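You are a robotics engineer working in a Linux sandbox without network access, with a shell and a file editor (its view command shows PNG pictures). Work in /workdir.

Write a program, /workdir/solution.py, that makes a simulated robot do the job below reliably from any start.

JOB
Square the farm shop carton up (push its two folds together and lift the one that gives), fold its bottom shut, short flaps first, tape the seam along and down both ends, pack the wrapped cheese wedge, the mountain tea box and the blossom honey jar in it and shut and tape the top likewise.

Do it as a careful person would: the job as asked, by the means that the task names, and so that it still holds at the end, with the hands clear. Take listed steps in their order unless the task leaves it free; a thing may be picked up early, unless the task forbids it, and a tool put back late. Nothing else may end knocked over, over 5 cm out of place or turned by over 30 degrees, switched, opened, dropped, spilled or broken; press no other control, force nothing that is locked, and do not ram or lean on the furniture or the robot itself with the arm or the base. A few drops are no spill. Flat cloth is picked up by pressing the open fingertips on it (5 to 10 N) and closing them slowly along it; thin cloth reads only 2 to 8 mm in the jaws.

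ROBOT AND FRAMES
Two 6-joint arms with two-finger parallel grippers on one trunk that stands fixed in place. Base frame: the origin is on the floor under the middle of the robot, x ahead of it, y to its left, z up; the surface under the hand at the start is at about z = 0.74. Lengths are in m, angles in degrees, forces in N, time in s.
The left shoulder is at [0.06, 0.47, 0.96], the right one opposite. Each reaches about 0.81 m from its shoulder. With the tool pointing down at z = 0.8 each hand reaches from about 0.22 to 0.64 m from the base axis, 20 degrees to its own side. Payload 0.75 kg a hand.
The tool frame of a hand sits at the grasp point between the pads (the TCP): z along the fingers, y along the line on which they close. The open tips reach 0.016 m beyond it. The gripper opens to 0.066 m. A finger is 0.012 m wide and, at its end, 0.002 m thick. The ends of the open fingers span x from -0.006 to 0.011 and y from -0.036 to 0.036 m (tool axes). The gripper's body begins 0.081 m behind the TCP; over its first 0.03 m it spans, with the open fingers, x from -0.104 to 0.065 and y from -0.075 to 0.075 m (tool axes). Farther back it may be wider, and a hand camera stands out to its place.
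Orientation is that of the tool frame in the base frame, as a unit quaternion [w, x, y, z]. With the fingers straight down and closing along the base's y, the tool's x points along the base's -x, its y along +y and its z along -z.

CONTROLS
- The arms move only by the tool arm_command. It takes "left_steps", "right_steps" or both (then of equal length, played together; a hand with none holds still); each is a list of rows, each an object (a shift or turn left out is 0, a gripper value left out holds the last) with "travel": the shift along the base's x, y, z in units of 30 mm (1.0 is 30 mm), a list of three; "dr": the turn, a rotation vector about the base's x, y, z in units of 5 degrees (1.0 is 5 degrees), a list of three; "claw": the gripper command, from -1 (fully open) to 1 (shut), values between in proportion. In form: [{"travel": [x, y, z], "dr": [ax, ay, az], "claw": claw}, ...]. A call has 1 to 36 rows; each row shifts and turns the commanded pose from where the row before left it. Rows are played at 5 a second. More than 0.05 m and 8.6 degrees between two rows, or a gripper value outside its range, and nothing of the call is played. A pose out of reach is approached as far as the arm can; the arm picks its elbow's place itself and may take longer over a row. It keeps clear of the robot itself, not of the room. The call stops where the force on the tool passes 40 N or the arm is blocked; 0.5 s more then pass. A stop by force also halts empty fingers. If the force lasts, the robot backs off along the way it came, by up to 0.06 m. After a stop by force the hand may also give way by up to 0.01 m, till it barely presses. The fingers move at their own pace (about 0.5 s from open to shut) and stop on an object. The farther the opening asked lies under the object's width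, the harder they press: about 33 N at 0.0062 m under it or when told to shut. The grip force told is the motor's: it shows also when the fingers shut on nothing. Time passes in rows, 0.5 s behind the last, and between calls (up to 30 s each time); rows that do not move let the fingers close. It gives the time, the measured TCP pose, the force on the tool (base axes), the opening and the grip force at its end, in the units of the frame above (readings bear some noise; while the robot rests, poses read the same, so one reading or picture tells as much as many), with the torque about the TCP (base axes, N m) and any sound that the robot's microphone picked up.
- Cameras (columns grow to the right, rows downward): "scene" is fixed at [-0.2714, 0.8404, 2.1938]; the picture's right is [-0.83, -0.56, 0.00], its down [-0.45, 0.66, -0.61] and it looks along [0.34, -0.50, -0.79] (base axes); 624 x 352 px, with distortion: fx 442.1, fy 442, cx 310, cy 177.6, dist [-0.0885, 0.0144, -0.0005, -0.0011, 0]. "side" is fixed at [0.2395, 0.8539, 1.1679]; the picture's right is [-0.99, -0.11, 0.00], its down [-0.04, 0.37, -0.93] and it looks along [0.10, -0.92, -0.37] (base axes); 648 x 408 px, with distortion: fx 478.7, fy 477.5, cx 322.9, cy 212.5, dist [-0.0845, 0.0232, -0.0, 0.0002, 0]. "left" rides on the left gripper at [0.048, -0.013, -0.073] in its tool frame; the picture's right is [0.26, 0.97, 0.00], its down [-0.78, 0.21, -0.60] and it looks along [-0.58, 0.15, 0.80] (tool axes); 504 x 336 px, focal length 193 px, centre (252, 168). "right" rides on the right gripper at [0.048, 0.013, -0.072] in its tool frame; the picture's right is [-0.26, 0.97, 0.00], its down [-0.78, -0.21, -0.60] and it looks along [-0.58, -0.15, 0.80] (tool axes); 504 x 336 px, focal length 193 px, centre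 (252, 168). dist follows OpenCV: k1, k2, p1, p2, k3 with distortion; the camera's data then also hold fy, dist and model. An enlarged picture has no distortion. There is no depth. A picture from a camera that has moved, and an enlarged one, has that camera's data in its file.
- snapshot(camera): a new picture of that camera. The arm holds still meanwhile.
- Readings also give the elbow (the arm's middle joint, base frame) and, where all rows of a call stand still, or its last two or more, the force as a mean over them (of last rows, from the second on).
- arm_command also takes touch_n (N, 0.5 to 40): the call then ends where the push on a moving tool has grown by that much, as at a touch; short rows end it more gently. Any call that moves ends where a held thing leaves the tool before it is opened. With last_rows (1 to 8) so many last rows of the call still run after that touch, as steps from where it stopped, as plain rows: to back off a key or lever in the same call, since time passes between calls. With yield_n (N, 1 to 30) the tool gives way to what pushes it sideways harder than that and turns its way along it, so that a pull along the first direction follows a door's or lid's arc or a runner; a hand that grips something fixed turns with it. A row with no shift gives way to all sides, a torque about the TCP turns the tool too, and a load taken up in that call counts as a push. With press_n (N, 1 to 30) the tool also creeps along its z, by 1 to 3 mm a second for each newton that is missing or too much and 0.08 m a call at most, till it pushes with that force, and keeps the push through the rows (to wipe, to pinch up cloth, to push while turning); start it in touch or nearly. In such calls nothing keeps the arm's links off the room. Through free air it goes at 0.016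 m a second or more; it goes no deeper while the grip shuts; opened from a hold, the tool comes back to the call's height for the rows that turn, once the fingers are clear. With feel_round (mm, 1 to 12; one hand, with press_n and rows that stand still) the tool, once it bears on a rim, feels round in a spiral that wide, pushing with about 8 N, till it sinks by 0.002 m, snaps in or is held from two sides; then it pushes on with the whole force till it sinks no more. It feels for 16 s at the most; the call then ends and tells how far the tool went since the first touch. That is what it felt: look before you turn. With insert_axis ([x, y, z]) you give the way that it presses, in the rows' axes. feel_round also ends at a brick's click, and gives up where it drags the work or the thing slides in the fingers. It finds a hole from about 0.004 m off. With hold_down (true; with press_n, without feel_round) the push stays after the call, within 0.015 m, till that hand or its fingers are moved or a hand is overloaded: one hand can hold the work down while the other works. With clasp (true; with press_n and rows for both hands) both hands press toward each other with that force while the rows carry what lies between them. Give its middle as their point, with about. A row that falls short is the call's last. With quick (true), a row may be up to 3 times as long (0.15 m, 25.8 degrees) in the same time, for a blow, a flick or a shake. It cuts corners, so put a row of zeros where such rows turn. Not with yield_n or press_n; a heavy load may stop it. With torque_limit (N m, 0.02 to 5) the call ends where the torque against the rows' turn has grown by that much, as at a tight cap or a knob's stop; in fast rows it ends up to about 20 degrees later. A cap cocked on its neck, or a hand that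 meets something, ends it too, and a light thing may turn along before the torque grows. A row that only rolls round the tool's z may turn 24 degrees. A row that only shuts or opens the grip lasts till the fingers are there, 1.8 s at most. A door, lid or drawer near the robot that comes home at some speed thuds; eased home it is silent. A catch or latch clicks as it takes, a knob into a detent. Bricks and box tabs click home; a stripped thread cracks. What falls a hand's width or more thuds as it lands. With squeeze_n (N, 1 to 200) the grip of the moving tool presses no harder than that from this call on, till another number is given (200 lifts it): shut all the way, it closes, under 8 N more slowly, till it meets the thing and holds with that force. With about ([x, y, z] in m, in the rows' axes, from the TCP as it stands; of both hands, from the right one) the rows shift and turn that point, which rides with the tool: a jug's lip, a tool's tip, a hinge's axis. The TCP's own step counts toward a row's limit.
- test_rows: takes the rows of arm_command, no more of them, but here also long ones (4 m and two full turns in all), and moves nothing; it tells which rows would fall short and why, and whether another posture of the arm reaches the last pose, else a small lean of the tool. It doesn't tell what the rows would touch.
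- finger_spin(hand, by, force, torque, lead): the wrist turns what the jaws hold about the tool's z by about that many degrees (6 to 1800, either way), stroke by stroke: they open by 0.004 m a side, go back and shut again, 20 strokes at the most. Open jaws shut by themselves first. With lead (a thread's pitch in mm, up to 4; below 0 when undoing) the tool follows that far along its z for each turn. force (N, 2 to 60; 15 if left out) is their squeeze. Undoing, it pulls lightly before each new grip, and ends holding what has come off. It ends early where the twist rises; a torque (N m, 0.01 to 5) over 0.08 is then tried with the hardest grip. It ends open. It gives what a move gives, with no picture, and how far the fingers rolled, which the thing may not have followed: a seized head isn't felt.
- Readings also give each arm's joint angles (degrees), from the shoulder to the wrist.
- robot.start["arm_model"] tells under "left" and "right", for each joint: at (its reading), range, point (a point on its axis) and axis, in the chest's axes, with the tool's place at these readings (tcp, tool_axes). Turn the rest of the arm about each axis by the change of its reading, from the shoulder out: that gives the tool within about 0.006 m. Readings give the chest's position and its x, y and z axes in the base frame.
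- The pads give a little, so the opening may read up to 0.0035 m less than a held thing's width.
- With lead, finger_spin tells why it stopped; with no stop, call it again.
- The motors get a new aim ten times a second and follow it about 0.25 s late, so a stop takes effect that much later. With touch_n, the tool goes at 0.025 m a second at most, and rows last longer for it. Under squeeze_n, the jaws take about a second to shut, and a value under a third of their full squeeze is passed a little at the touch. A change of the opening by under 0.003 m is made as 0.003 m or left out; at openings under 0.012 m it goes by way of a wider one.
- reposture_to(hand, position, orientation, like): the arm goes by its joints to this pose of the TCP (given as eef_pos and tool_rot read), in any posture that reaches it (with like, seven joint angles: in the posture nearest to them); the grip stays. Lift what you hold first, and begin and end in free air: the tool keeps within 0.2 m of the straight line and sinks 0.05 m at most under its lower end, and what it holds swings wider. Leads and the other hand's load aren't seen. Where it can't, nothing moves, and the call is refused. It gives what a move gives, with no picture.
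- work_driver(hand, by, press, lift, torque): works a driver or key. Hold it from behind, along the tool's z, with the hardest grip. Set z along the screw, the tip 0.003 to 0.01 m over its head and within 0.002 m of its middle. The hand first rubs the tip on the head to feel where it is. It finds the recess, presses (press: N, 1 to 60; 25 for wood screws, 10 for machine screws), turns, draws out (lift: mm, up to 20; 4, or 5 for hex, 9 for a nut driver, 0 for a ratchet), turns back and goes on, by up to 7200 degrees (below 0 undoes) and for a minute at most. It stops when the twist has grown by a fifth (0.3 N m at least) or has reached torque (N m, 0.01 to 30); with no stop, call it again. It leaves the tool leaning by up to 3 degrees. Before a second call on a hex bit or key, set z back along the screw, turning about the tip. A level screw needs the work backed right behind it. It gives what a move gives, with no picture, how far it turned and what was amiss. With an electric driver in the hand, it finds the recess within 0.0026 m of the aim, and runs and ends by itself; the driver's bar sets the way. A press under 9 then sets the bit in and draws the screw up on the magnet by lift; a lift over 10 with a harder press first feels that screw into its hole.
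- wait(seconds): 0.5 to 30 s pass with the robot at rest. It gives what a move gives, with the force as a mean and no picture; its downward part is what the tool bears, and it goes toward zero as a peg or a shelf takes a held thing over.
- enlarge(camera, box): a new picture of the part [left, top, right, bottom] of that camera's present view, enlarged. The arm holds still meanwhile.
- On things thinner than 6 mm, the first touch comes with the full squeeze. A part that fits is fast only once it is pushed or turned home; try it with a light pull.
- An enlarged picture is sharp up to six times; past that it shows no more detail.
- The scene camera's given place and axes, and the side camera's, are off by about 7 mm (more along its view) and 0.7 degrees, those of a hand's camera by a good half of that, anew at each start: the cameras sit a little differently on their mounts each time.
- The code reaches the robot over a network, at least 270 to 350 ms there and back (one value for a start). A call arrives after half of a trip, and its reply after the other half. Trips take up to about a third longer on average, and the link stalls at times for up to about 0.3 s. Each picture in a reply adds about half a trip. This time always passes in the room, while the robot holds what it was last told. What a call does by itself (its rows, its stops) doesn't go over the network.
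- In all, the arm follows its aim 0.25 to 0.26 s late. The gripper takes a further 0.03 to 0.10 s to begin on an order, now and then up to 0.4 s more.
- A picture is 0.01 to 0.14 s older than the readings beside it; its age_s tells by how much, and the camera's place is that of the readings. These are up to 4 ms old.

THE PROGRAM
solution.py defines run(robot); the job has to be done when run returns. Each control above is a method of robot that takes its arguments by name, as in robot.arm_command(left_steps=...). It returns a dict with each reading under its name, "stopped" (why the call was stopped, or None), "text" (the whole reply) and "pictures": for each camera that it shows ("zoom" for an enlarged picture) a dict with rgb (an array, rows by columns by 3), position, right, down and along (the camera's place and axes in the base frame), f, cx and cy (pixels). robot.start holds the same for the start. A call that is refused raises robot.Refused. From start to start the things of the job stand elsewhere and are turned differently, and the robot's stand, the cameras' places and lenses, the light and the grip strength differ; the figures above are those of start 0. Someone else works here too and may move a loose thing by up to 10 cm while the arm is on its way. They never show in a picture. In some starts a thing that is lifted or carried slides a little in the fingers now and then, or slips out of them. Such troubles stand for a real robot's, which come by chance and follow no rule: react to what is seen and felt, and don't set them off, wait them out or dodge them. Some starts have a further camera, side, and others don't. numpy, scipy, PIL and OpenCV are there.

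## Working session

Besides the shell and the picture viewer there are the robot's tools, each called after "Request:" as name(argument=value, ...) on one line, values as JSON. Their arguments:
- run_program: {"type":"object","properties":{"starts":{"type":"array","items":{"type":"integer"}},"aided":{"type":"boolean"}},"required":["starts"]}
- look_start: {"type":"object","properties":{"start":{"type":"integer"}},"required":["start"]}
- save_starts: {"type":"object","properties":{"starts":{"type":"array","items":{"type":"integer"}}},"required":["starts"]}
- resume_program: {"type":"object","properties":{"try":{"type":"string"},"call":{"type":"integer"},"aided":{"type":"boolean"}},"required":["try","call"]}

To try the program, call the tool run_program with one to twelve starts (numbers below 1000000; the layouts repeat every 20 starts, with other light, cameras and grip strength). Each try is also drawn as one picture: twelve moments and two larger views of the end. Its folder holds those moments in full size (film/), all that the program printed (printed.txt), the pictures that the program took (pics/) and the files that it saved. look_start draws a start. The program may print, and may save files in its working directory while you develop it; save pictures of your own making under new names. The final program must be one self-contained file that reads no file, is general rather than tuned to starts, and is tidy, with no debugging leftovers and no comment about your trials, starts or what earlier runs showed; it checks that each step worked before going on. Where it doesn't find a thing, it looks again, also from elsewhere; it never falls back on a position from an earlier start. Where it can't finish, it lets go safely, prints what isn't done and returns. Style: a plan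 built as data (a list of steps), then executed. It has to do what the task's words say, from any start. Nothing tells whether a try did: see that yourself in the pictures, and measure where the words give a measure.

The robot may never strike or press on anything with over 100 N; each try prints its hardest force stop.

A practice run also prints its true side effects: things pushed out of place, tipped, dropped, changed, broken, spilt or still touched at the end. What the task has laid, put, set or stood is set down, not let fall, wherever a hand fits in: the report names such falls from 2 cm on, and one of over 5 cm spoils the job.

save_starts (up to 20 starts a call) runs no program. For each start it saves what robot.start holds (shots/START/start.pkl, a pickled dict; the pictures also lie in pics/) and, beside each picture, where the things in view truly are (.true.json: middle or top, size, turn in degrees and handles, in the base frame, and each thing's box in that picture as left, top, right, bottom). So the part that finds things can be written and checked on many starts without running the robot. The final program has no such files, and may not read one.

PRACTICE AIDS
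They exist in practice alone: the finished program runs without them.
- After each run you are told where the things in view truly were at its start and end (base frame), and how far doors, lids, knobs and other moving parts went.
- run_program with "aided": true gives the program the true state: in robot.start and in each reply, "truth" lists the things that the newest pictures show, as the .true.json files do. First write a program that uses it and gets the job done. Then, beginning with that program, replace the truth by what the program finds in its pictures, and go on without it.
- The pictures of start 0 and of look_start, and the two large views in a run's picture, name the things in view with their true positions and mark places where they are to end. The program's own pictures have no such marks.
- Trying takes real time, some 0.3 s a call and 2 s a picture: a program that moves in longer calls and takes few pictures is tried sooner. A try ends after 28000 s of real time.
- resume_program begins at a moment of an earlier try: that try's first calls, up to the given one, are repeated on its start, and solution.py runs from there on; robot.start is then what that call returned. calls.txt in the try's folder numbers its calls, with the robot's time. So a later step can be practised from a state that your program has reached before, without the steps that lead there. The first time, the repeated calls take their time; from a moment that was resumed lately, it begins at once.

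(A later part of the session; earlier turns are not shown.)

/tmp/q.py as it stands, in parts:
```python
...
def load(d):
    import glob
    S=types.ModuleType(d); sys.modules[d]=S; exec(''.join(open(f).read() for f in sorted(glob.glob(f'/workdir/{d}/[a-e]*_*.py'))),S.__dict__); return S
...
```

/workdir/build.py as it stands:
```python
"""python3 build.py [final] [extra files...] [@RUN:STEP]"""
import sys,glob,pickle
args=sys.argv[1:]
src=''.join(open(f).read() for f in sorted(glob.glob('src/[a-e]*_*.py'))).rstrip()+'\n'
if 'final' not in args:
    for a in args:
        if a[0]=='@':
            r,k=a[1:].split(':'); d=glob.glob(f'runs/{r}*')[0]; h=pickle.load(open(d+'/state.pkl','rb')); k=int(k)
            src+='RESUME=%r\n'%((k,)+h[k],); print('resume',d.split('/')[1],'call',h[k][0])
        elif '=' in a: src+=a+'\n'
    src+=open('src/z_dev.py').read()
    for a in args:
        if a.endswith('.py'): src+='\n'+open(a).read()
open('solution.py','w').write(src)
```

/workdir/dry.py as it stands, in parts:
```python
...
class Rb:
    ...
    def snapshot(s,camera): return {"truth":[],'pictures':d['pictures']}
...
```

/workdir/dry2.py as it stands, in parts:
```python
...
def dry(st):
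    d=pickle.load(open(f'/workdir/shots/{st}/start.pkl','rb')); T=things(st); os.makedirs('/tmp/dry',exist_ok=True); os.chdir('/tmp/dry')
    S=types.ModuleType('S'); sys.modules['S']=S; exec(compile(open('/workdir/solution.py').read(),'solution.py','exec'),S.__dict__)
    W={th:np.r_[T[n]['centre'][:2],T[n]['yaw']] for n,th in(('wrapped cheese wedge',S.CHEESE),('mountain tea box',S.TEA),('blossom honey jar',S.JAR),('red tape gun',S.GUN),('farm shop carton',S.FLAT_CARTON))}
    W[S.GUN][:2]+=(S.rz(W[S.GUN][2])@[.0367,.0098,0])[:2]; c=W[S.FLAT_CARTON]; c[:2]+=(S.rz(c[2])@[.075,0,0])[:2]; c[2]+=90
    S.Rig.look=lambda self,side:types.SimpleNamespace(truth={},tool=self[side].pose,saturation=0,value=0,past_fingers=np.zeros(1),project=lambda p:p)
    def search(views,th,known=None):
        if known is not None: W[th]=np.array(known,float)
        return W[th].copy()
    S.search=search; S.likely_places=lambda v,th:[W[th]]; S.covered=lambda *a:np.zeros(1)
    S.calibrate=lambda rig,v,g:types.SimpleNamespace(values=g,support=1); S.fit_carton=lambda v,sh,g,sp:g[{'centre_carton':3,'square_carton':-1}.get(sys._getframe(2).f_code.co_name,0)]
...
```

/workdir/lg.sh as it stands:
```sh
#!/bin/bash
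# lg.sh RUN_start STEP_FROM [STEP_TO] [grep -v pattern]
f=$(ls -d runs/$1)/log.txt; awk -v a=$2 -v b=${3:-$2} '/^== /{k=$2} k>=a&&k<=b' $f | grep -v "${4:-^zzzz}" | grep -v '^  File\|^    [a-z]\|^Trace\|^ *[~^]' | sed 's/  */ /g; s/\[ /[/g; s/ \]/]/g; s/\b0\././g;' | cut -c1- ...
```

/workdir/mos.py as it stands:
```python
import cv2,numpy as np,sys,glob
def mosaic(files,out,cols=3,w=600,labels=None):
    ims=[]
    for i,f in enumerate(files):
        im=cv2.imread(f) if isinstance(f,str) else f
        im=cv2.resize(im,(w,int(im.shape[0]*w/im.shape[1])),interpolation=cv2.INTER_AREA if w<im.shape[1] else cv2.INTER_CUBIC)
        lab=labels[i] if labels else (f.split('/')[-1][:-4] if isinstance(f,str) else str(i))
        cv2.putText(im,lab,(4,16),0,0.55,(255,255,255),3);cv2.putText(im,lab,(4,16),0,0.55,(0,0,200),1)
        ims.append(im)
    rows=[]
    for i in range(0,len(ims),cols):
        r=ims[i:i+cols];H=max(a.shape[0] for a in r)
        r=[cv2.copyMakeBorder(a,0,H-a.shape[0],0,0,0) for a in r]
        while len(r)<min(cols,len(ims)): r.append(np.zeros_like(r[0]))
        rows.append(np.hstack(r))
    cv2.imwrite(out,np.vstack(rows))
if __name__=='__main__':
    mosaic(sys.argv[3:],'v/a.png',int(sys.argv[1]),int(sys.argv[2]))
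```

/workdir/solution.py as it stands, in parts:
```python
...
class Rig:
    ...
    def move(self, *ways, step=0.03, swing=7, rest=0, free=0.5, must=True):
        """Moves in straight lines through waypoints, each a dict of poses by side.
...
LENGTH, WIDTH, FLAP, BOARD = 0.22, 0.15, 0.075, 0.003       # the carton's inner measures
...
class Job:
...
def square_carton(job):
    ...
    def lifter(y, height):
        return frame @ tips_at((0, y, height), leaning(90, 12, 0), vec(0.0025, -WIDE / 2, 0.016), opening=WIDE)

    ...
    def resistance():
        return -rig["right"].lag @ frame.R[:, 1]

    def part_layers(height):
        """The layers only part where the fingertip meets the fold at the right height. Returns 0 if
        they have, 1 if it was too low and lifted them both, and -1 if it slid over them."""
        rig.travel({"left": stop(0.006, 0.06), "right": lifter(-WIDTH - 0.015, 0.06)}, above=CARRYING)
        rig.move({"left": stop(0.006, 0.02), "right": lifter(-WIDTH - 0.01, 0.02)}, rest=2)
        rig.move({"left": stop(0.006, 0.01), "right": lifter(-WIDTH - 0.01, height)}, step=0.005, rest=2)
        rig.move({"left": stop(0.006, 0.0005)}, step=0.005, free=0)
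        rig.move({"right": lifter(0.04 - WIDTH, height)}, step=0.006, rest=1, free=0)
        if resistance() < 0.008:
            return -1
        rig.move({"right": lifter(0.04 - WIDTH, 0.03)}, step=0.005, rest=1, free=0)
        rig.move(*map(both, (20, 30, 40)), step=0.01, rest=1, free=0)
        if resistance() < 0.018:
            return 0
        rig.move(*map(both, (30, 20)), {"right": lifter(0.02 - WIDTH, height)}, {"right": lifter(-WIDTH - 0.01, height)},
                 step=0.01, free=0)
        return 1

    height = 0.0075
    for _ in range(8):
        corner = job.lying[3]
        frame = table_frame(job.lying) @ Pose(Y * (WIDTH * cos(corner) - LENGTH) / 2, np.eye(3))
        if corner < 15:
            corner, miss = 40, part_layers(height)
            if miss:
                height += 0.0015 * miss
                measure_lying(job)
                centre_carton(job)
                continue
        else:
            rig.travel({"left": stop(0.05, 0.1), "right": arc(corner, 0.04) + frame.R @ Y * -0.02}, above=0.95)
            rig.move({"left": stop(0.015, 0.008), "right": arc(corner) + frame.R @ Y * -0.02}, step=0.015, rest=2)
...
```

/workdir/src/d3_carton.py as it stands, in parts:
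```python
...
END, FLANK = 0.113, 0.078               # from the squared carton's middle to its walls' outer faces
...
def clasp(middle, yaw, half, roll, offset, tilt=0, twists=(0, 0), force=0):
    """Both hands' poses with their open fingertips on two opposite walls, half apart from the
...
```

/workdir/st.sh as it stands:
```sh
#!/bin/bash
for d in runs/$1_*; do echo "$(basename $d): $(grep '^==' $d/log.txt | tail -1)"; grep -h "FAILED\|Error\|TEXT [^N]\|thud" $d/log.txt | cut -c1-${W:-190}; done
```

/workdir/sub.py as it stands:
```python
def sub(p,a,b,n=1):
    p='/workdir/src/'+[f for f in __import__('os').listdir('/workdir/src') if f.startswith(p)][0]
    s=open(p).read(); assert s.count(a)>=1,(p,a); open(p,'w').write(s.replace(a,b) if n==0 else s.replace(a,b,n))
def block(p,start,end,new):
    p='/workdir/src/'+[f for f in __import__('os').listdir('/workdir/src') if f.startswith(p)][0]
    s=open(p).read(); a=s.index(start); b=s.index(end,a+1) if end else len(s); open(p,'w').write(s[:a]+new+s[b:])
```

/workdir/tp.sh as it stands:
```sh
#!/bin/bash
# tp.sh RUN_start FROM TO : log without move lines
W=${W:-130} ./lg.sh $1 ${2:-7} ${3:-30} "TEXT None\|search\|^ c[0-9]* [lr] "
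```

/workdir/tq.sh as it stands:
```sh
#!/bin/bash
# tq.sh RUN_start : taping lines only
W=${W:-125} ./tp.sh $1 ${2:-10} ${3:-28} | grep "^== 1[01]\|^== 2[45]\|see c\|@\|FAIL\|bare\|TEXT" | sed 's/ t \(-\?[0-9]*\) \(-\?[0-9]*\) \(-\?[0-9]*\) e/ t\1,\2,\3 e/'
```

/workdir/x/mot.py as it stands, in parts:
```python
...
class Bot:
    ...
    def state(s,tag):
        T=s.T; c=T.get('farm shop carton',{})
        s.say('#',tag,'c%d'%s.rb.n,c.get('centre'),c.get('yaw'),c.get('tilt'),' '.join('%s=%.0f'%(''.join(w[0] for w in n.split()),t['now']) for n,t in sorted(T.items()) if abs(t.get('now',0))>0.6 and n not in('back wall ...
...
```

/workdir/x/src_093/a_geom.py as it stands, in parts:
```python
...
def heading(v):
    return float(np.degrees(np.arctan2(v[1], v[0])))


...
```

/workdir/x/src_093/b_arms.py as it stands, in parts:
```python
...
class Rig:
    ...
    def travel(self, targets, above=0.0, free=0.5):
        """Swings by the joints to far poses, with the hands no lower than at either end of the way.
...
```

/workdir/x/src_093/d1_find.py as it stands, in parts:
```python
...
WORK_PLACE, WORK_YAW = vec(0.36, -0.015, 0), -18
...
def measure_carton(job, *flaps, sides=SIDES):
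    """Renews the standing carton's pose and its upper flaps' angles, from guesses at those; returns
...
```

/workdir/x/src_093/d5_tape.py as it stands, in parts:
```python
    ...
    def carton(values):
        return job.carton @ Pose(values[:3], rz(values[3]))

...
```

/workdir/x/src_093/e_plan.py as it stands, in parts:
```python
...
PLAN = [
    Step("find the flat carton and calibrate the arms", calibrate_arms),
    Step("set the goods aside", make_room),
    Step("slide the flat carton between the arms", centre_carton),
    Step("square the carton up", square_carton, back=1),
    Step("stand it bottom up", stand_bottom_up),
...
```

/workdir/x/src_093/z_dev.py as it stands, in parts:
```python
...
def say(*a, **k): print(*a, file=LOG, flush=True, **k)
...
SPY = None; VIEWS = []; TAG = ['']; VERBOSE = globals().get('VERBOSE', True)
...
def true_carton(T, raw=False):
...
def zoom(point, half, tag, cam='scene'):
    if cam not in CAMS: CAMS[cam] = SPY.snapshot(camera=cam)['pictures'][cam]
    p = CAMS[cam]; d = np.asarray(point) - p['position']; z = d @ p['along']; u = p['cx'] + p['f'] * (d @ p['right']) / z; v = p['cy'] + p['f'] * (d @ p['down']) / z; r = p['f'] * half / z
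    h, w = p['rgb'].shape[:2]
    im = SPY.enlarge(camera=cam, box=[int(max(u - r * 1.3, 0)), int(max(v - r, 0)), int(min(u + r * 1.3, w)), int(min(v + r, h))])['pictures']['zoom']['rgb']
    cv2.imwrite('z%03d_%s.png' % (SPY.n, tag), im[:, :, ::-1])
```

```bash
cd /workdir; ./st.sh 094; python3 t56.py | tail -6; for s in 3 13 15 18 19; do W=130 ./lg.sh 094_start$s 3 3 | grep " r \[" | sed -n 6p; done; W=140 ./lg.sh 094_start19 1 2 | grep "search\|==\|TRUE\|HELD" | cut -c1-120 | head -40
```

```text
094_start13: == 3 square the carton up (call 116)
094_start15: == 3 square the carton up (call 115)
094_start18: == 3 square the carton up (call 105)
094_start19: == 3 square the carton up (call 108)
094_start3: == 3 square the carton up (call 131)
094_start18  110 prev z 0.770 e0.1 Fz  5 | z 0.768 ey -24.8 F -18   8 | up ey -23.4 Fz  -8 | L z 0.755 e3.4 Fz 11       85 
094_start19  113 prev z 0.770 e-0.4 Fz  3 | z 0.771 ey -24.6 F -17   8 | up ey -23.4 Fz  -6 | L z 0.755 e3.1 Fz 14       2 
094_start19  125 prev z 0.771 e-0.9 Fz  4 | z 0.770 ey -26.2 F -18   9 | up ey -24.1 Fz  -7 | L z 0.755 e3.3 Fz 18       2 
094_start19  137 prev z 0.772 e-1.5 Fz  4 | z 0.772 ey -23.3 F -16   4 | up ey -22.9 Fz  -8 | L z 0.755 e2.8 Fz 11       2 
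094_start19  174 prev z 0.771 e-0.3 Fz  5 | z 0.770 ey -22.5 F -17   7 | up ey -21.7 Fz  -7 | L z 0.755 e3.0 Fz 13       86 
094_start3   136 prev z 0.770 e0.4 Fz  4 | z 0.768 ey -24.2 F -20   9 | up ey -22.8 Fz  -8 | L z 0.754 e2.6 Fz 12       85 
 c138 r [.39 -.205 .847] e [10.6 -16.2 -4.4] [-1. .2 -1.4] F [0 -8 -4] w .0661 q [34 20 107 11 48 32]
 c123 r [.4 -.215 .848] e [9.7 -16. -3.5] [-1.1 .4 -1.1] F [0 -8 -6] w .066 q [34 20 105 11 48 19]
 c122 r [.39 -.202 .847] e [11. -13.1 -4.5] [-1.1 . -1.1] F [-1 -7 -6] w .066 q [34 20 106 13 48 30]
 c112 r [.388 -.216 .847] e [9. -16.7 -4.4] [-1.4 .3 -1.3] F [2 -7 -6] w .066 q [34 18 108 12 47 31]
 c115 r [.405 -.217 .849] e [12.1 -17.6 -2.3] [-1. -.2 -1.7] F [2 -9 -6] w .066 q [30 20 105 20 48 27]
== 1 set the goods aside (call 45)
 search c47 cheese wedge [.481 .152 -16.854] true ([.48, .161, .76], -16.0, 0)
 search c47 tea box [.572 .031 82.021] true ([.572, .04, .76], -99.0, 0)
 search c47 honey jar None true ([.405, .04, .771], 22.0, 0)
 search c49 honey jar [.403 .035 -.231] true ([.405, .04, .771], 22.0, 0)
 search c51 cheese wedge [.481 .151 -15.838] true ([.48, .161, .76], -16.0, 0)
 search c53 cheese wedge [.481 .151 -15.846] true ([.48, .161, .76], -16.0, 0)
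 HELD c59 cheese wedge [-. 2. . 3.] sup .85 err mm [3. -10. -.]
 search c64 cheese wedge [.578 .26 .226] true ([.576, .271, .76], .0, 0)
 search c66 honey jar [.406 .033 .221] true ([.405, .04, .771], 22.0, 0)
 search c68 honey jar [.406 .033 .155] true ([.405, .04, .771], 22.0, 0)
 HELD c74 honey jar [-3. 1. -1. 9.] sup .85 err mm [5. -5. 4.]
 search c79 honey jar [.248 .22 -.271] true ([.245, .225, .771], 22.0, 0)
 search c86 tea box [.529 .06 81.971] true ([.528, .069, .76], -98.0, 0)
 search c88 tea box [.528 .059 81.427] true ([.528, .069, .76], -98.0, 0)
 search c90 tea box [.528 .059 81.357] true ([.528, .069, .76], -98.0, 0)
 HELD c96 tea box [. 2. 1. 3.] sup .64 err mm [1. -10. -.]
 search c101 tea box [.58 .167 179.539] true ([.578, .178, .76], .0, 0)
== 2 slide the flat carton between the arms (call 101)
 TRUE c108 [.387 -.077 .747] hd -87.4 Zz .00 th 2 
```

```bash
cd /workdir; W=150 ./lg.sh 093_start23 7 14 | awk '/FAILED c475/{p=1} p' | head -52
```

```text
 FAILED c475 the tape has a gap at the seam ['check_tape:1981']
 c478 r [.303 -.423 1.17] e [3.4 -2.9 .4] [-.2 .1 -.4] F [-5 -1 -7] w .0659 q [11 -17 86 -1 111 5]
 c478 l [.303 .42 1.168] e [2.5 .1 -1.5] [.1 .1 .2] F [-5 1 -8] w .0655 q [-12 -18 87 0 109 0]
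 c479 r [.3 -.423 1.061] e [.4 -2.5 .8] [-. -.5 -.4] F [3 -1 1] w .0659 q [11 -22 112 -1 90 5]
 c479 l [.301 .423 1.06] e [1. 2.6 .4] [. -. -.] F [6 -2 4] w .0655 q [-11 -22 112 0 88 0]
 c480 r [.331 -.188 1.155] e [1.1 .7 -.7] [. .7 .5] F [-6 -6 -6] w .0659 q [40 -1 74 10 93 -15]
 c480 l [.33 .125 1.155] e [.3 -3.6 -.7] [.1 .1 -.1] F [-7 7 -6] w .0655 q [-48 8 62 -10 93 13]
 TRUE c482 [.335 .017 .866] hd -14.8 Zz -1.00 th 92 bbf=90 fbf=90 lbf=95 rbf=95
 carton [.332 .02 -13.763 88.791 85.29 83.442 82.108 80.319] support [.83]
== 7 have the carton at the work place (call 482)
 c483 r [.295 -.145 .928] e [-1.1 -1.1 -.5] [-.2 -.2 -.6] F [2 -1 4] w .0659 q [31 7 128 77 53 -81]
 c483 l [.37 .185 .929] e [-1.8 3.2 -.1] [.3 .2 -.1] F [1 0 4] w .0655 q [-22 14 112 -59 61 117]
 c484 r [.31 -.079 .867] e [-1.5 1.5 -.8] [.3 -.3 .1] F [-5 -5 3] w .0659 q [38 24 118 87 48 -89]
 c484 l [.357 .12 .869] e [.7 .8 -.1] [.4 -.2 .] F [-5 4 3] w .0655 q [-31 24 111 -68 50 122]
 c485 r [.33 -.115 .867] e [-2.1 .3 -1.7] [.1 .1 .1] F [6 5 -6] w .0659 q [33 22 122 87 49 -91]
 c485 l [.391 .085 .864] e [-1.3 1.1 -5.4] [.2 .4 -.1] F [9 -6 -4] w .0655 q [-32 33 96 -63 56 116]
 c486 r [.309 -.176 .928] e [-3.3 -.7 -.2] [-. .4 -.1] F [6 4 -5] w .0659 q [25 6 131 76 55 -82]
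 c486 l [.413 .144 .926] e [.9 .1 -3.4] [.1 .5 -.2] F [1 -1 -6] w .0655 q [-24 25 96 -56 66 112]
 c487 r [.335 -.189 1.156] e [5.3 .7 .5] [-.4 . -.] F [-5 -5 -6] w .0659 q [40 0 73 10 93 -15]
 c487 l [.331 .127 1.155] e [1.4 -1.5 -.1] [-. -.3 .3] F [0 1 -5] w .0655 q [-48 8 63 -9 92 13]
 TRUE c489 [.326 -.006 .866] hd -19.0 Zz -1.00 th 92 bbf=90 fbf=90 lbf=95 rbf=95
 carton [.323 -.003 -18.123 88.743 84.385 83.042 79.912 80.778] support [.84]
 c490 r [.273 -.165 .928] e [-2.2 -1.5 -.] [-.2 .3 -.2] F [-2 -1 2] w .0659 q [30 1 136 81 50 -83]
 c490 l [.374 .156 .931] e [-.7 .8 1.1] [-.1 -.2 .] F [2 -1 4] w .0655 q [-25 18 106 -58 63 115]
 c491 r [.296 -.101 .87] e [.5 .9 1.6] [.2 -.6 .1] F [-4 -4 4] w .0659 q [38 19 127 94 45 -95]
 c491 l [.353 .093 .87] e [-2.3 -1.1 .4] [.3 -.3 -.1] F [-6 5 3] w .0655 q [-34 26 106 -66 52 119]
 c492 r [.331 -.115 .865] e [-1.4 -. -2.9] [.1 .3 .4] F [6 4 -6] w .0659 q [32 22 122 87 49 -91]
 c492 l [.392 .086 .867] e [-.3 1.7 -3.] [.1 .5 -.2] F [8 -5 -6] w .0655 q [-32 32 95 -62 56 115]
 c493 r [.312 -.176 .927] e [-.1 -.8 -1.6] [-.1 .2 .2] F [6 4 -4] w .0659 q [25 6 130 76 55 -82]
 c493 l [.414 .145 .926] e [2.7 .9 -3.] [. .6 -.2] F [1 -1 -7] w .0655 q [-24 25 95 -56 66 112]
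 c494 r [.332 -.188 1.156] e [2.7 1.1 .6] [.2 .2 .2] F [-6 -5 -7] w .0659 q [40 -1 74 10 93 -15]
 c494 l [.331 .128 1.156] e [1.2 -.6 .3] [. -. .5] F [1 0 -5] w .0655 q [-48 8 63 -9 93 12]
 TRUE c496 [.328 -.005 .866] hd -18.8 Zz -1.00 th 92 bbf=90 fbf=90 lbf=95 rbf=95
 carton [.324 -.002 -18.102 88.829 82.883 82.858 79.548 80.904] support [.84]
 c497 r [.276 -.163 .928] e [-.2 -.8 -.2] [-.1 . -.8] F [1 -1 4] w .0659 q [31 2 136 81 50 -83]
 c497 l [.375 .16 .931] e [-1.1 2.9 1.9] [-.5 -.1 -.4] F [1 0 4] w .0655 q [-24 18 106 -58 63 116]
 c498 r [.295 -.101 .87] e [-1.3 -. 2.1] [.2 -.6 .2] F [-5 -4 3] w .0659 q [38 19 127 94 45 -94]
 c498 l [.355 .095 .87] e [-.5 -.2 .8] [.2 -.3 -.] F [-7 5 3] w .0655 q [-34 27 105 -66 52 119]
 c499 r [.328 -.115 .865] e [-3.9 .1 -2.8] [.1 .5 .5] F [6 4 -6] w .0659 q [33 22 122 87 49 -91]
 c499 l [.392 .084 .869] e [.3 -.1 -.4] [.1 .1 -.3] F [6 -5 -4] w .0655 q [-32 32 95 -62 56 115]
 c500 r [.31 -.174 .929] e [-2.8 1.3 .6] [-. .2 .1] F [6 4 -5] w .0659 q [25 6 130 76 55 -82]
 c500 l [.413 .145 .926] e [1.5 .7 -3.8] [.3 .5 .1] F [0 -1 -6] w .0655 q [-24 25 96 -56 65 112]
 c501 r [.331 -.187 1.154] e [1.8 1.7 -1.] [.1 .4 .5] F [-6 -5 -8] w .0659 q [40 -1 74 10 93 -15]
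 c501 l [.332 .127 1.157] e [1.8 -1.8 1.1] [-.1 -.2 .1] F [1 -1 -5] w .0655 q [-48 8 63 -10 93 13]
 TRUE c503 [.328 -.005 .866] hd -19.0 Zz -1.00 th 92 bbf=90 fbf=90 lbf=95 rbf=95
 carton [.325 -.003 -18.163 88.873 83.009 83.062 79.447 80.954] support [.84]
 FAILED c503 the carton could not be brought back to the work place ['place_carton:1383']
 c506 r [.328 -.2 1.264] e [2. .1 -.5] [-.4 -.1 .1] F [-7 -5 -11] w .0659 q [39 13 30 12 122 -10]
 c506 l [.3 .168 1.266] e [2.1 -2. 1.5] [-.4 .1 .2] F [-8 7 -13] w .0655 q [-47 14 29 -12 120 8]
 c507 r [.299 -.421 1.061] e [-1. -.9 1.3] [-.3 -.3 .1] F [7 1 4] w .0659 q [11 -22 112 -1 90 5]
 c507 l [.298 .422 1.061] e [-1.5 1.7 1.1] [-.5 -.6 .5] F [8 -1 4] w .0655 q [-11 -23 112 -1 88 0]
 c508 r [.331 -.189 1.155] e [1.6 -.2 -.6] [.1 .2 -.] F [-4 -3 -5] w .0659 q [40 -1 75 10 93 -15]
```

```bash
cd /workdir; W=130 ./lg.sh 094_start19 3 3 | grep " r \[\|TRUE\|carton" | sed -n '4,12p;16,20p;27,31p' ; ls runs/093_start23 | head -20; python3 -c "
import pickle;h=pickle.load(open('runs/093_start23/state.pkl','rb'));print({k:v[0] for k,v in h.items()})"
```

```text
 c111 r [.393 -.252 .77] e [-1.4 -.7 -.4] [-.2 . .3] F [0 0 3] w .0657 q [26 27 114 26 34 13]
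 c113 r [.406 -.225 .771] e [13.4 -24.6 .8] [-1. -.1 -2.2] F [-9 -17 8] w .066 q [29 30 108 23 36 21]
 c114 r [.405 -.224 .788] e [12.1 -23.4 -4.3] [-1.3 .1 -1.9] F [2 -10 -6] w .066 q [30 28 107 22 39 23]
 c115 r [.405 -.217 .849] e [12.1 -17.6 -2.3] [-1. -.2 -1.7] F [2 -9 -6] w .066 q [30 20 105 20 48 27]
 c116 r [.395 -.251 .768] e [.7 -.2 -2.2] [. .1 -.1] F [8 5 -5] w .0657 q [26 28 113 27 34 13]
 c118 r [.334 -.187 1.157] e [4.7 2.3 1.7] [-.2 .1 -.2] F [2 1 -5] w .0657 q [38 0 73 18 92 -16]
 TRUE c120 [.385 -.071 .747] hd -86.8 Zz .00 th 2 
 carton [.384 -.078 2.609 3.308] support [.9]
 c121 r [.393 -.251 .823] e [-1.4 -1.4 .9] [.2 . -.1] F [1 0 3] w .0657 q [26 20 113 24 42 16]
 c126 r [.405 -.218 .785] e [13.2 -24.1 -7.2] [-1.7 .1 -1.7] F [2 -11 -7] w .066 q [30 28 106 22 39 23]
 c127 r [.403 -.211 .846] e [11.2 -18.1 -5.4] [-1.2 -.2 -1.4] F [2 -8 -5] w .066 q [31 21 104 20 48 27]
 c128 r [.396 -.245 .769] e [2.5 -.8 -2.2] [-.1 .2 -.2] F [9 4 -5] w .0657 q [27 28 112 26 34 14]
 c130 r [.334 -.189 1.156] e [4.9 .6 .4] [-.4 .2 .1] F [2 3 -2] w .0657 q [38 0 73 18 92 -16]
 TRUE c132 [.384 -.066 .747] hd -87.1 Zz .00 th 2 
 c139 r [.401 -.206 .847] e [10.8 -18.1 -4.7] [-1.5 .1 -1.3] F [0 -8 -5] w .066 q [32 22 103 19 48 28]
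 c140 r [.393 -.241 .77] e [.2 -1.4 -3.1] [-.1 .4 -.3] F [8 4 -6] w .0657 q [28 28 112 26 34 15]
 c142 r [.333 -.188 1.155] e [3.8 1.9 -.7] [-.2 .2 .] F [2 2 -3] w .0657 q [38 -1 74 18 92 -16]
 TRUE c144 [.382 -.062 .747] hd -87.4 Zz .00 th 2 
 carton [.381 -.07 2.034 3.262] support [.88]
calls.txt
film
film.png
gun.pkl
log.txt
pics
printed.txt
solution.py
state.pkl
views.pkl
{0: 0, 1: 47, 2: 119, 3: 126, 4: 140, 5: 151, 6: 159, 7: 169, 8: 169, 9: 177, 10: 192, 11: 385, 12: 455, 13: 464, 14: 468}
```

View /workdir/runs/093_start23/film.png

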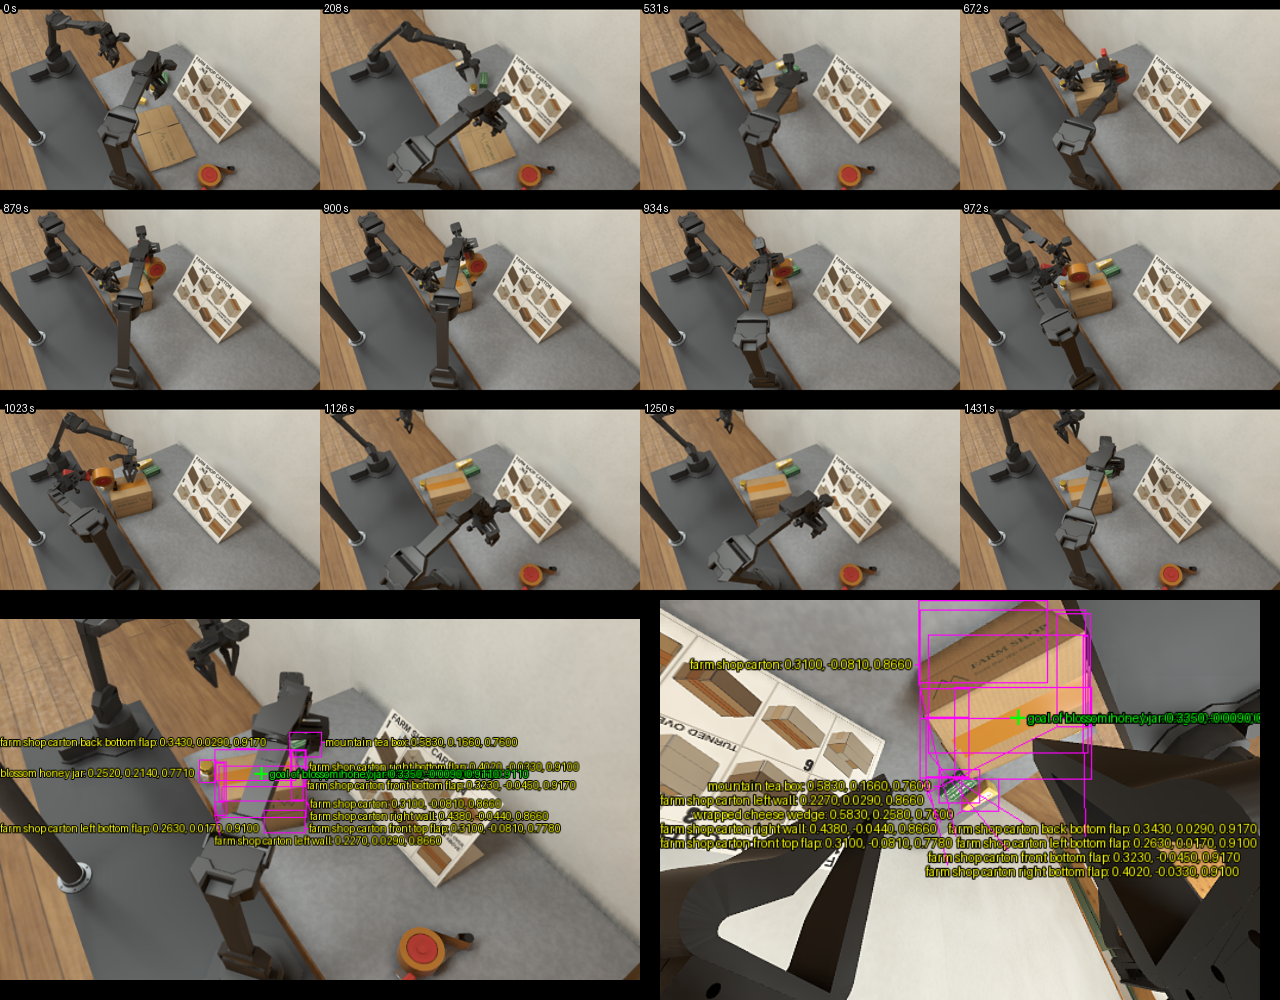

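```bash
cd /workdir; cat > x/e52.py <<'E'
from sub import *
sub('d3','''        rig.move(*map(both, (20, 30, 40)), step=0.01, rest=1, free=0)
        if resistance() < 0.018:
            return 0
        rig.move(*map(both, (30, 20)), {"right": lifter(0.02 - WIDTH, height)}, {"right": lifter(-WIDTH - 0.01, height)},
                 step=0.01, free=0)
''','''        if rig.move(*map(both, (20, 30, 40, 50)), step=0.01, rest=1, free=0, must=False) and resistance() < 0.028:
            return 0
        rig.move(*map(both, (40, 30, 20)), *({"right": lifter(y - WIDTH, height)} for y in (0.02, -0.01)),
                 step=0.01, free=0)
''')
sub('d3','corner, miss = 40, part','corner, miss = 50, part')
E
PYTHONPATH=. python3 x/e52.py; sed -i "s|exec(compile(open('/workdir/solution.py').read(),|exec(compile(open('/workdir/solution.py').read().replace('resistance() < 0.008','False'),|" dry2.py; python3 t19.py 093_start23 14 v/a.png; W=140 ./lg.sh 093_start23 14 14 | grep "bare\|TRUE\|carton"; cat t19.py | cut -c1-200
```

```text
 TRUE c471 [.335 .017 .866] hd -14.8 Zz -1.00 th 92 bbf=90 fbf=90 lbf=95 rbf=95
 carton [.332 .02 -14.016 88.585 85.622 83.712 81.413 90.] support [.79]
 bare [. . 1.] 1
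 TRUE c482 [.335 .017 .866] hd -14.8 Zz -1.00 th 92 bbf=90 fbf=90 lbf=95 rbf=95
 carton [.332 .02 -13.763 88.791 85.29 83.442 82.108 80.319] support [.83]
from vd import *
# rectified faces: t19.py RUN_start step
R=recs(sys.argv[1]); st=int(sys.argv[2]); V=[mkview(r,arms(),True) for r in R if r['tag']==st][-5:]
h=S.BOTTOM_UP if st<20 else S.UPRIGHT
def shape(v): return S.carton_parts(S.Pose(S.vec(v[0],v[1],h),S.rz(v[2])),v[3],v[4:],90*(h<S.BOTTOM_UP))
x,y,yaw=S.fit_carton(V[:2],shape,[np.r_[.355,-.015,-16,90,90,90,90,90]],(0.03,0.03,10,3,10,10,10,10))[:3]
F=S.Pose(S.vec(x,y,h),S.rz(yaw)); out=[]
def rect(v,fn,a,b):
    A,B=np.meshgrid(a,b); px=v.project(F.place(fn(A,B).reshape(-1,3))).reshape(*A.shape,2).astype(np.float32)
    return cv2.remap(v.rec['pic']['rgb'][:,:,::-1],px[...,0],px[...,1],cv2.INTER_CUBIC)
ys=np.arange(.08,-.08,-.0005)
top=rect(V[2],lambda A,B:np.stack([A,B,0*A+S.FLAP_TOP],-1),np.arange(-.115,.115,.0005),ys)
near=rect(V[3],lambda A,B:np.stack([0*A-S.END,B,A+S.FLAP_TOP],-1),np.arange(-.105,.005,.0005),ys)
far=rect(V[4],lambda A,B:np.stack([0*A+S.END,B,A+S.FLAP_TOP],-1),np.arange(.005,-.105,-.0005),ys)
for im,sg in((near,-1),(far,1)):
    for d in(18,36,54): im[:20,(10+2*d) if sg>0 else (210-2*d)]=(255,0,0)
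cv2.imwrite(sys.argv[3] if len(sys.argv)>3 else 'v/a.png',np.hstack([near,top,far]))
```

View /workdir/v/a.png

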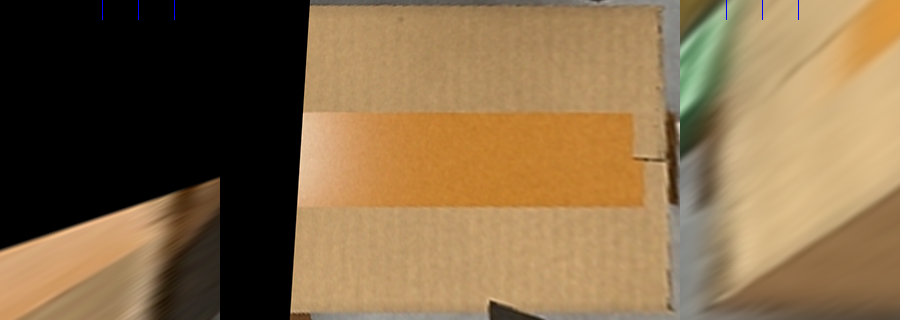

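```bash
cd /workdir; ./tq.sh 093_start23 10 11 | cut -c1-125 | head -120
```

```text
== 10 tape the bottom's far end (call 192)
 see c197 -0 -0 6 -0 3 0 31/53 75 c0.8 | 143 32 23 p71 ax -6 -0 | @140 31 29 p71 ax -5 -1 C 6 -2 -0
.c202 125 0 -46 f9 t0,0,0 e 1 -3 -1 M-1.4 @126 -4 -40 p76 ax 2 9 C 4 -5 -2 R
 see c205 1 -0 2 -5 1 8 47/83 68 c0.7 | 121 -3 -43 p77 ax -1 9 | @126 -4 -40 p76 ax 2 9 C 4 -1 -0
c207 125 0 -46 f9 t0,-0,-0 e 0 1 -12 M-.9 @126 -4 -53 p76 ax -0 9 C 4 -1 -0 R
.c210 125 0 -34 f9 t0,-0,-0 e 1 0 -8 M-1.0 @127 -1 -38 p76 ax -1 8 C 4 -1 -0 R
.c213 125 0 -22 f9 t0,-0,-0 e 1 0 -3 M-1.0 @124 -1 -20 p77 ax 0 8 C 4 -1 -0 R
 see c216 0 -0 2 -7 1 9 50/75 69 c0.8 | 122 -1 -22 p77 ax -1 9 | @126 -1 -21 p76 ax 1 8 C 4 -1 -0
 see c220 1 -0 3 -8 2 5 50/75 52 c0.8 | 148 11 -23 p70 ax -1 6 | @145 13 -21 p71 ax -4 4 C 6 -1 -0
 see c225 3 -0 3 -6 3 4 46/55 50 c0.8 | 104 12 16 p67 ax -1 -4 | @100 13 19 p68 ax -2 -5 C 6 -1 -0
.c228 102 0 12 f10 t-21,-12,0 e 1 -0 -6 M-.2 @67 -37 12 p75 ax -10 -5 C 6 -1 -0 
 see c231 1 -0 6 1 -8 0 55/59 47 c0.7 | 72 -35 8 p74 ax -11 -5 | @67 -37 12 p75 ax -11 -5 C 6 -1 -0
..... see c239 2 -0 8 3 -19 -0 51/60 34 c0.7 | 66 -34 3 p75 ax -12 1 | @61 -35 11 p76 ax -12 1 C 6 -1 -0
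... see c247 10 0 13 3 -25 1 44/64 40 c0.9 | 102 -27 5 p73 ax -11 1 | @97 -29 23 p74 ax -10 2 C 6 -1 -0
.c250 102 -11 12 f12 t-0,-19,0 e 6 1 -19 M0.1 @86 -32 15 p76 ax -10 -12 C 6 -1 -0 
.c255 97 -11 12 f12 t-0,-19,0 e 5 0 -15 M0.1 @80 -26 15 p76 ax -9 -14 C 6 -1 -0 
.c260 92 -11 12 f12 t-0,-19,0 e 4 2 -16 M0.0 @77 -24 15 p75 ax -7 -14 C 6 -1 -0 
.c265 87 -11 12 f12 t-0,-19,0 e 0 0 -14 M-.1 @68 -9 11 p76 ax -6 -2 C 7 -1 -0 SR
.c270 82 -11 12 f12 t-0,-19,0 e -1 -0 -13 M-.1 @61 -9 11 p76 ax -5 -2 C 7 -1 -0 
.c275 77 -11 12 f12 t-0,-19,0 e 3 -1 -14 M-.1 @62 -6 11 p76 ax -6 -3 C 7 -1 -0 
.c280 72 -11 12 f12 t-0,-19,0 e 1 0 -14 M-.0 @54 -6 11 p76 ax -8 -3 C 7 -1 -0 R
.c285 67 -11 12 f12 t-0,-19,0 e 2 1 -14 M-.1 @50 -8 11 p76 ax -6 -2 C 7 -1 -0 
 FAILED c287 the roller would not stay on the carton ['tape_far_end:1916', 'tape_seam:1871', 'set_roller:1825']
== 10 tape the bottom's far end (call 325)
 see c330 5 -0 5 -8 3 0 50/54 56 c0.8 | 143 21 20 p71 ax 2 2 | @143 20 25 p71 ax 2 2 C 5 -1 -0
.c335 125 0 -46 f9 t0,0,0 e 3 -2 -1 M-1.4 @124 -2 -41 p77 ax 0 8 C 5 -1 -1 R
 see c338 3 -0 6 -9 3 9 47/80 73 c0.9 | 124 -3 -44 p77 ax 1 9 | @126 -2 -42 p76 ax 1 8 C 5 -1 -1
..c342 125 0 -34 f9 t0,2,-1 e 0 -0 -2 M-1.1 @124 0 -32 p77 ax 2 8 C 5 -1 -1 R
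..c346 125 0 -16 f9 t0,2,-1 e -0 -2 -2 M-1.1 @125 -1 -16 p76 ax 2 8 C 5 -1 -1 R
 see c349 4 -0 6 -8 3 10 62/76 57 c0.8 | 125 -0 -18 p76 ax 1 8 | @124 -1 -15 p77 ax 2 8 C 5 -1 -1
c351 128 0 -12 f0 t0,2,0 e 2 3 -13 M0.4 @139 5 -22 p74 ax -3 7 C 5 -1 -1 S
 see c354 5 -0 6 -8 3 3 58/74 38 c0.8 | 142 4 -23 p72 ax -2 8 | @139 5 -21 p74 ax -3 7 C 5 -1 -1
 see c359 7 -0 7 -7 3 1 56/59 58 c0.8 | 97 13 11 p70 ax 0 -4 | @97 13 15 p71 ax -1 -4 C 5 -1 -0
.c362 102 0 12 f10 t-8,-11,0 e 1 -0 -7 M-.3 @91 -7 15 p72 ax -2 -14 C 5 -1 -0 R
 see c365 6 -1 9 -5 2 -1 39/60 61 c0.8 | 90 -7 9 p73 ax -2 -12 | @92 -7 15 p72 ax -3 -14 C 5 -1 -1
..... see c373 7 -1 10 -5 2 -0 37/61 62 c0.8 | 81 -1 9 p71 ax -2 -12 | @81 -1 15 p71 ax -4 -14 C 5 -1 -0
c375 67 0 12 f10 t2,4,0 e 3 -3 -8 M0.2 @70 4 15 p72 ax -3 -14 C 5 -1 -1 R
..c379 46 0 12 f10 t2,4,0 e 6 -2 -10 M-.2 @54 4 15 p71 ax -2 -14 C 5 -1 -1 R
.c382 32 0 12 f10 t2,4,0 e 4 -2 -8 M-.3 @38 5 14 p71 ax -3 -14 C 5 -1 -1 R
.c390 42 0 12 f10 t0,4,0 e 2 0 -4 M-.8 @35 12 15 p47 ax -5 -17 C 5 1 -0 
..c394 21 0 12 f10 t0,4,0 e 3 1 -7 M-.5 @21 9 14 p44 ax -4 -16 C 5 1 -0 R
...c399 -7 0 12 f10 t0,4,0 e 5 -0 -8 M-.5 @-4 6 14 p42 ax -5 -16 C 5 1 -0 R
.c402 -21 0 12 f10 t0,4,0 e 4 -0 -7 M-.4 @-18 7 15 p40 ax -5 -16 C 5 1 -0 R
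.c405 -35 0 12 f10 t0,4,0 e 4 -0 -6 M-.6 @-34 8 14 p40 ax -5 -16 C 5 1 -0 R
..c409 -56 0 12 f10 t0,4,0 e 4 -0 -7 M-.6 @-55 8 14 p38 ax -5 -16 C 5 1 -0 R
c417 -56 0 19 f0 t0,4,0 e 3 -1 1 M0.2 @-50 19 28 p38 ax -5 -10 C 4 0 -1 R
.c420 -56 0 12 f10 t0,4,0 e 2 0 -4 M-.9 @-60 15 15 p40 ax -5 -18 C 4 0 -1 R
....c426 -76 0 12 f10 t0,4,0 e 5 -0 -7 M-.6 @-74 9 14 p37 ax -6 -17 C 4 -0 -0 R
....c432 -96 0 12 f10 t0,4,0 e 4 1 -7 M-.6 @-92 9 15 p35 ax -5 -17 C 4 -0 -0 R
.c438 -125 0 -18 f7 t0,4,0 e 2 -3 -0 M1.0 @-129 6 -16 p19 ax 16 5 C 4 -0 -0 R
.c441 -125 0 -30 f7 t0,4,0 e 0 -4 1 M0.8 @-129 5 -23 p17 ax 15 5 C 5 -0 -0 R
...c446 -125 0 -54 f7 t0,4,0 e -0 -5 1 M1.0 @-130 4 -47 p17 ax 15 6 C 5 -0 -0 R
..c450 -125 0 -48 f4 t0,4,0 e 0 -1 -5 M0.7 @-134 8 -51 p54 ax 14 7 C 5 -0 -0 S
```

```bash
cd /workdir; cat > x/p1.py <<'E'
def _t(job):
    measure_carton(job,(90,90,90,90))
    rig=job.rig; start, yaw = job.carton, heading(job.carton.R[:, 0])
    def hands(share, gap, lift=0.0, force=0):
        middle = start.p + (WORK_PLACE - start.p) * (share, share, 0) + Z * lift
        return clasp(middle, yaw + (WORK_YAW - yaw) * share, FLANK + gap, 180, Z * 0.005, 40, (0, 33), force)
    def tr():
        r=SPY.snapshot(camera='scene'); say('   TRUE',true_carton(SPY.fresh))
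    rig.travel(hands(0, 0.075, 0.06), above=start.p[2] + 0.14)
    rig.move(hands(0, 0.04), hands(0, 0.01), step=0.02, rest=2); tr()
    rig.move(hands(0, -0.003, force=8), step=0.004, rest=2, free=0); tr()
    zoom(start.p,.2,'a')
    for s in (.5,1):
        rig.move(hands(s, -0.003, force=8), step=0.004, rest=2, free=0); tr()
    zoom(start.p,.2,'b')
    rig.move(hands(1, -0.009, force=8), step=0.004, rest=2, free=0); tr()
    rig.move(hands(0, -0.009, force=8), step=0.004, rest=2, free=0); tr()
    raise Stop
PLAN[14].action=_t
E
python3 build.py x/p1.py @093_start23:14
```

```text
resume 093_start23 call 468
```

Request:
resume_program(try="093_start23", call=468, aided=true)

```text
start 23: the program ran to its end; ended at 1165 s after 19 calls; force stops 0; side effects: parcel is still touched; parcel back is still touched; picture: runs/095_start23/film.png
truly, at the start (base frame, m): farm shop carton middle [0.387, -0.204, 0.742], turned -103.0 degrees; wrapped cheese wedge middle [0.381, 0.008, 0.76], turned -59.0 degrees; farm shop carton inside top [0.343, -0.194, 0.818], turned -103.0 degrees; mountain tea box middle [0.609, 0.056, 0.76], turned 54.0 degrees; blossom honey jar middle [0.504, 0.011, 0.771], turned -97.0 degrees; farm shop carton left wall middle [0.395, -0.17, 0.748], turned to 2.0 degrees (shut 90.0, open 0.0); farm shop carton left bottom flap middle [0.312, -0.151, 0.748], turned to 0.0 degrees (shut 90.0, open 0.0); farm shop carton front bottom flap middle [0.3, -0.184, 0.742], turned to 0.0 degrees (shut 90.0, open 0.0); farm shop carton back wall middle [0.353, -0.35, 0.751], turned to 178.0 degrees (shut 90.0, open 0.0); farm shop carton back bottom flap middle [0.266, -0.33, 0.751], turned to 0.0 degrees (shut 90.0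, open 0.0); farm shop carton left top flap middle [0.477, -0.189, 0.748], turned to 0.0 degrees (shut 90.0, open 0.0); farm shop carton front top flap middle [0.473, -0.224, 0.742], turned to 0.0 degrees (shut 90.0, open 0.0); farm shop carton back top flap middle [0.439, -0.37, 0.751], turned to 0.0 degrees (shut 90.0, open 0.0); leaflet middle [0.691, -0.281, 0.873], turned -90.0 degrees
truly, at the end (base frame, m): farm shop carton middle [0.323, -0.053, 0.874], turned -13.0 degrees; wrapped cheese wedge middle [0.583, 0.258, 0.76], turned 0.0 degrees; farm shop carton inside top [0.341, 0.023, 0.915], turned -13.0 degrees; mountain tea box middle [0.583, 0.166, 0.76], turned 0.0 degrees; blossom honey jar middle [0.252, 0.214, 0.771], turned -97.0 degrees; farm shop carton back wall middle [0.353, 0.097, 0.866], turned to 88.1 degrees (shut 90.0, open 0.0); farm shop carton back bottom flap middle [0.345, 0.062, 0.919], turned to 90.5 degrees (shut 90.0, open 0.0); farm shop carton front bottom flap middle [0.332, -0.014, 0.923], turned to 90.4 degrees (shut 90.0, open 0.0); farm shop carton front top flap middle [0.322, -0.058, 0.786], turned to -0.4 degrees (shut 90.0, open 0.0); farm shop carton back top flap middle [0.352, 0.092, 0.778], turned to 0.3 degrees (shut 90.0, open 0.0); farm shop carton right bottom flap middle [0.41, 0.006, 0.914], turned to 94.9 degrees (shut 90.0, open 0.0); farm shop carton left bottom flap middle [0.267, 0.042, 0.914], turned to 95.2 degrees (shut 90.0, open 0.0); farm shop carton right wall middle [0.447, -0.004, 0.87], turned to 91.9 degrees (shut 90.0, open 0.0); farm shop carton left wall middle [0.229, 0.048, 0.87], turned to 91.9 degrees (shut 90.0, open 0.0); farm shop carton left top flap middle [0.228, 0.044, 0.786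], turned to 0.0 degrees (shut 90.0, open 0.0); leaflet middle [0.691, -0.281, 0.873], turned -90.0 degrees
truly, parts that move: farm shop carton left wall turns from 90 (shut) to 0 (open) degrees: 2 at the start, 2 to 135 on the way, 91.9 at the end; farm shop carton left bottom flap turns from 90 (shut) to 0 (open) degrees: 0 at the start, 0 to 156.4 on the way, 95.2 at the end; farm shop carton front bottom flap turns from 90 (shut) to 0 (open) degrees: 0 at the start, -1.1 to 90.5 on the way, 90.4 at the end; farm shop carton back wall turns from 90 (shut) to 0 (open) degrees: 178 at the start, 45 to 178 on the way, 88.1 at the end; farm shop carton back bottom flap turns from 90 (shut) to 0 (open) degrees: 0 at the start, 0 to 90.5 on the way, 90.5 at the end; farm shop carton left top flap turns from 90 (shut) to 0 (open) degrees: 0 at the start, 0 to 0 on the way, 0 at the end; farm shop carton front top flap turns from 90 (shut) to 0 (open) degrees: 0 at the start, -0.5 to 2.9 on the way, -0.4 at the end; farm shop carton back top flap turns from 90 (shut) to 0 (open) degrees: 0 at the start, -1.6 to 2.1 on the way, 0.3 at the end
calls 487
```

```bash
cd /workdir; W=140 ./lg.sh 095_start23 14 14 | sed -n '6,40p'; python3 mos.py 2 640 runs/095_start23/z*.png
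```

```text
 c472 r [.294 -.146 .928] e [-1.7 -1.8 .3] [-. -. -.6] F [1 0 4] w .0659 q [31 7 128 77 53 -81]
 c472 l [.371 .182 .929] e [-1.5 .7 -.8] [.1 -. -.4] F [1 0 3] w .0655 q [-22 14 112 -59 61 117]
 c473 r [.311 -.08 .869] e [-.6 .5 1.] [.2 -.6 .1] F [-4 -5 4] w .0659 q [38 23 119 87 48 -90]
 c473 l [.357 .116 .87] e [.5 -2.5 .7] [.1 . .] F [-5 3 3] w .0655 q [-32 24 110 -68 50 121]
 TRUE [.335 .017 .866] hd -14.8 Zz -1.00 th 92 bbf=90 fbf=90 lbf=95 rbf=95
 c475 r [.317 -.07 .868] e [2.2 -1.6 -.5] [.1 -.4 -.] F [-7 -13 3] w .0659 q [39 25 116 87 47 -88]
 c475 l [.356 .11 .869] e [3. 4.2 -.1] [. -.4 .3] F [-1 10 3] w .0655 q [-33 24 110 -69 49 121]
 TRUE [.337 .019 .867] hd -14.1 Zz -1.00 th 92 bbf=90 fbf=90 lbf=95 rbf=95
 c479 r [.326 -.086 .866] e [.2 -1. -2.] [-. -.2 .1] F [5 0 -6] w .0659 q [36 24 118 87 48 -89]
 c479 l [.374 .092 .87] e [3.9 3.9 .3] [-.1 -.4 .2] F [-6 12 1] w .0655 q [-33 28 102 -66 52 118]
 TRUE [.33 .007 .866] hd -16.5 Zz -1.00 th 92 bbf=90 fbf=90 lbf=95 rbf=95
 c481 r [.336 -.101 .868] e [-.3 .3 -.6] [.4 -.2 .3] F [3 -1 -5] w .0659 q [34 23 119 87 48 -90]
 c481 l [.39 .075 .869] e [2.9 5.2 -.2] [.1 -.3 .3] F [-6 12 3] w .0655 q [-34 32 95 -63 54 114]
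 TRUE [.326 -.002 .866] hd -18.2 Zz -1.00 th 92 bbf=90 fbf=90 lbf=95 rbf=95
 c484 r [.342 -.1 .867] e [3.7 -4.1 -1.] [.1 -.4 -.4] F [-9 -15 4] w .0659 q [34 24 118 87 48 -89]
 c484 l [.396 .077 .868] e [10.1 12.4 -1.4] [.4 -.9 .9] F [-2 14 3] w .0655 q [-33 33 94 -62 54 114]
 TRUE [.327 .001 .869] hd -17.7 Zz -1.00 th 92 bbf=90 fbf=90 lbf=95 rbf=95
 c486 r [.323 -.068 .867] e [6.7 -5.2 -.8] [. -.5 -.7] F [-6 -17 3] w .0659 q [39 25 115 87 47 -87]
 c486 l [.361 .111 .864] e [8.7 11.3 -6.] [.5 .2 .9] F [12 5 -5] w .0655 q [-32 25 110 -68 49 121]
 TRUE [.338 .022 .87] hd -13.5 Zz -1.00 th 92 bbf=90 fbf=90 lbf=95 rbf=95
```

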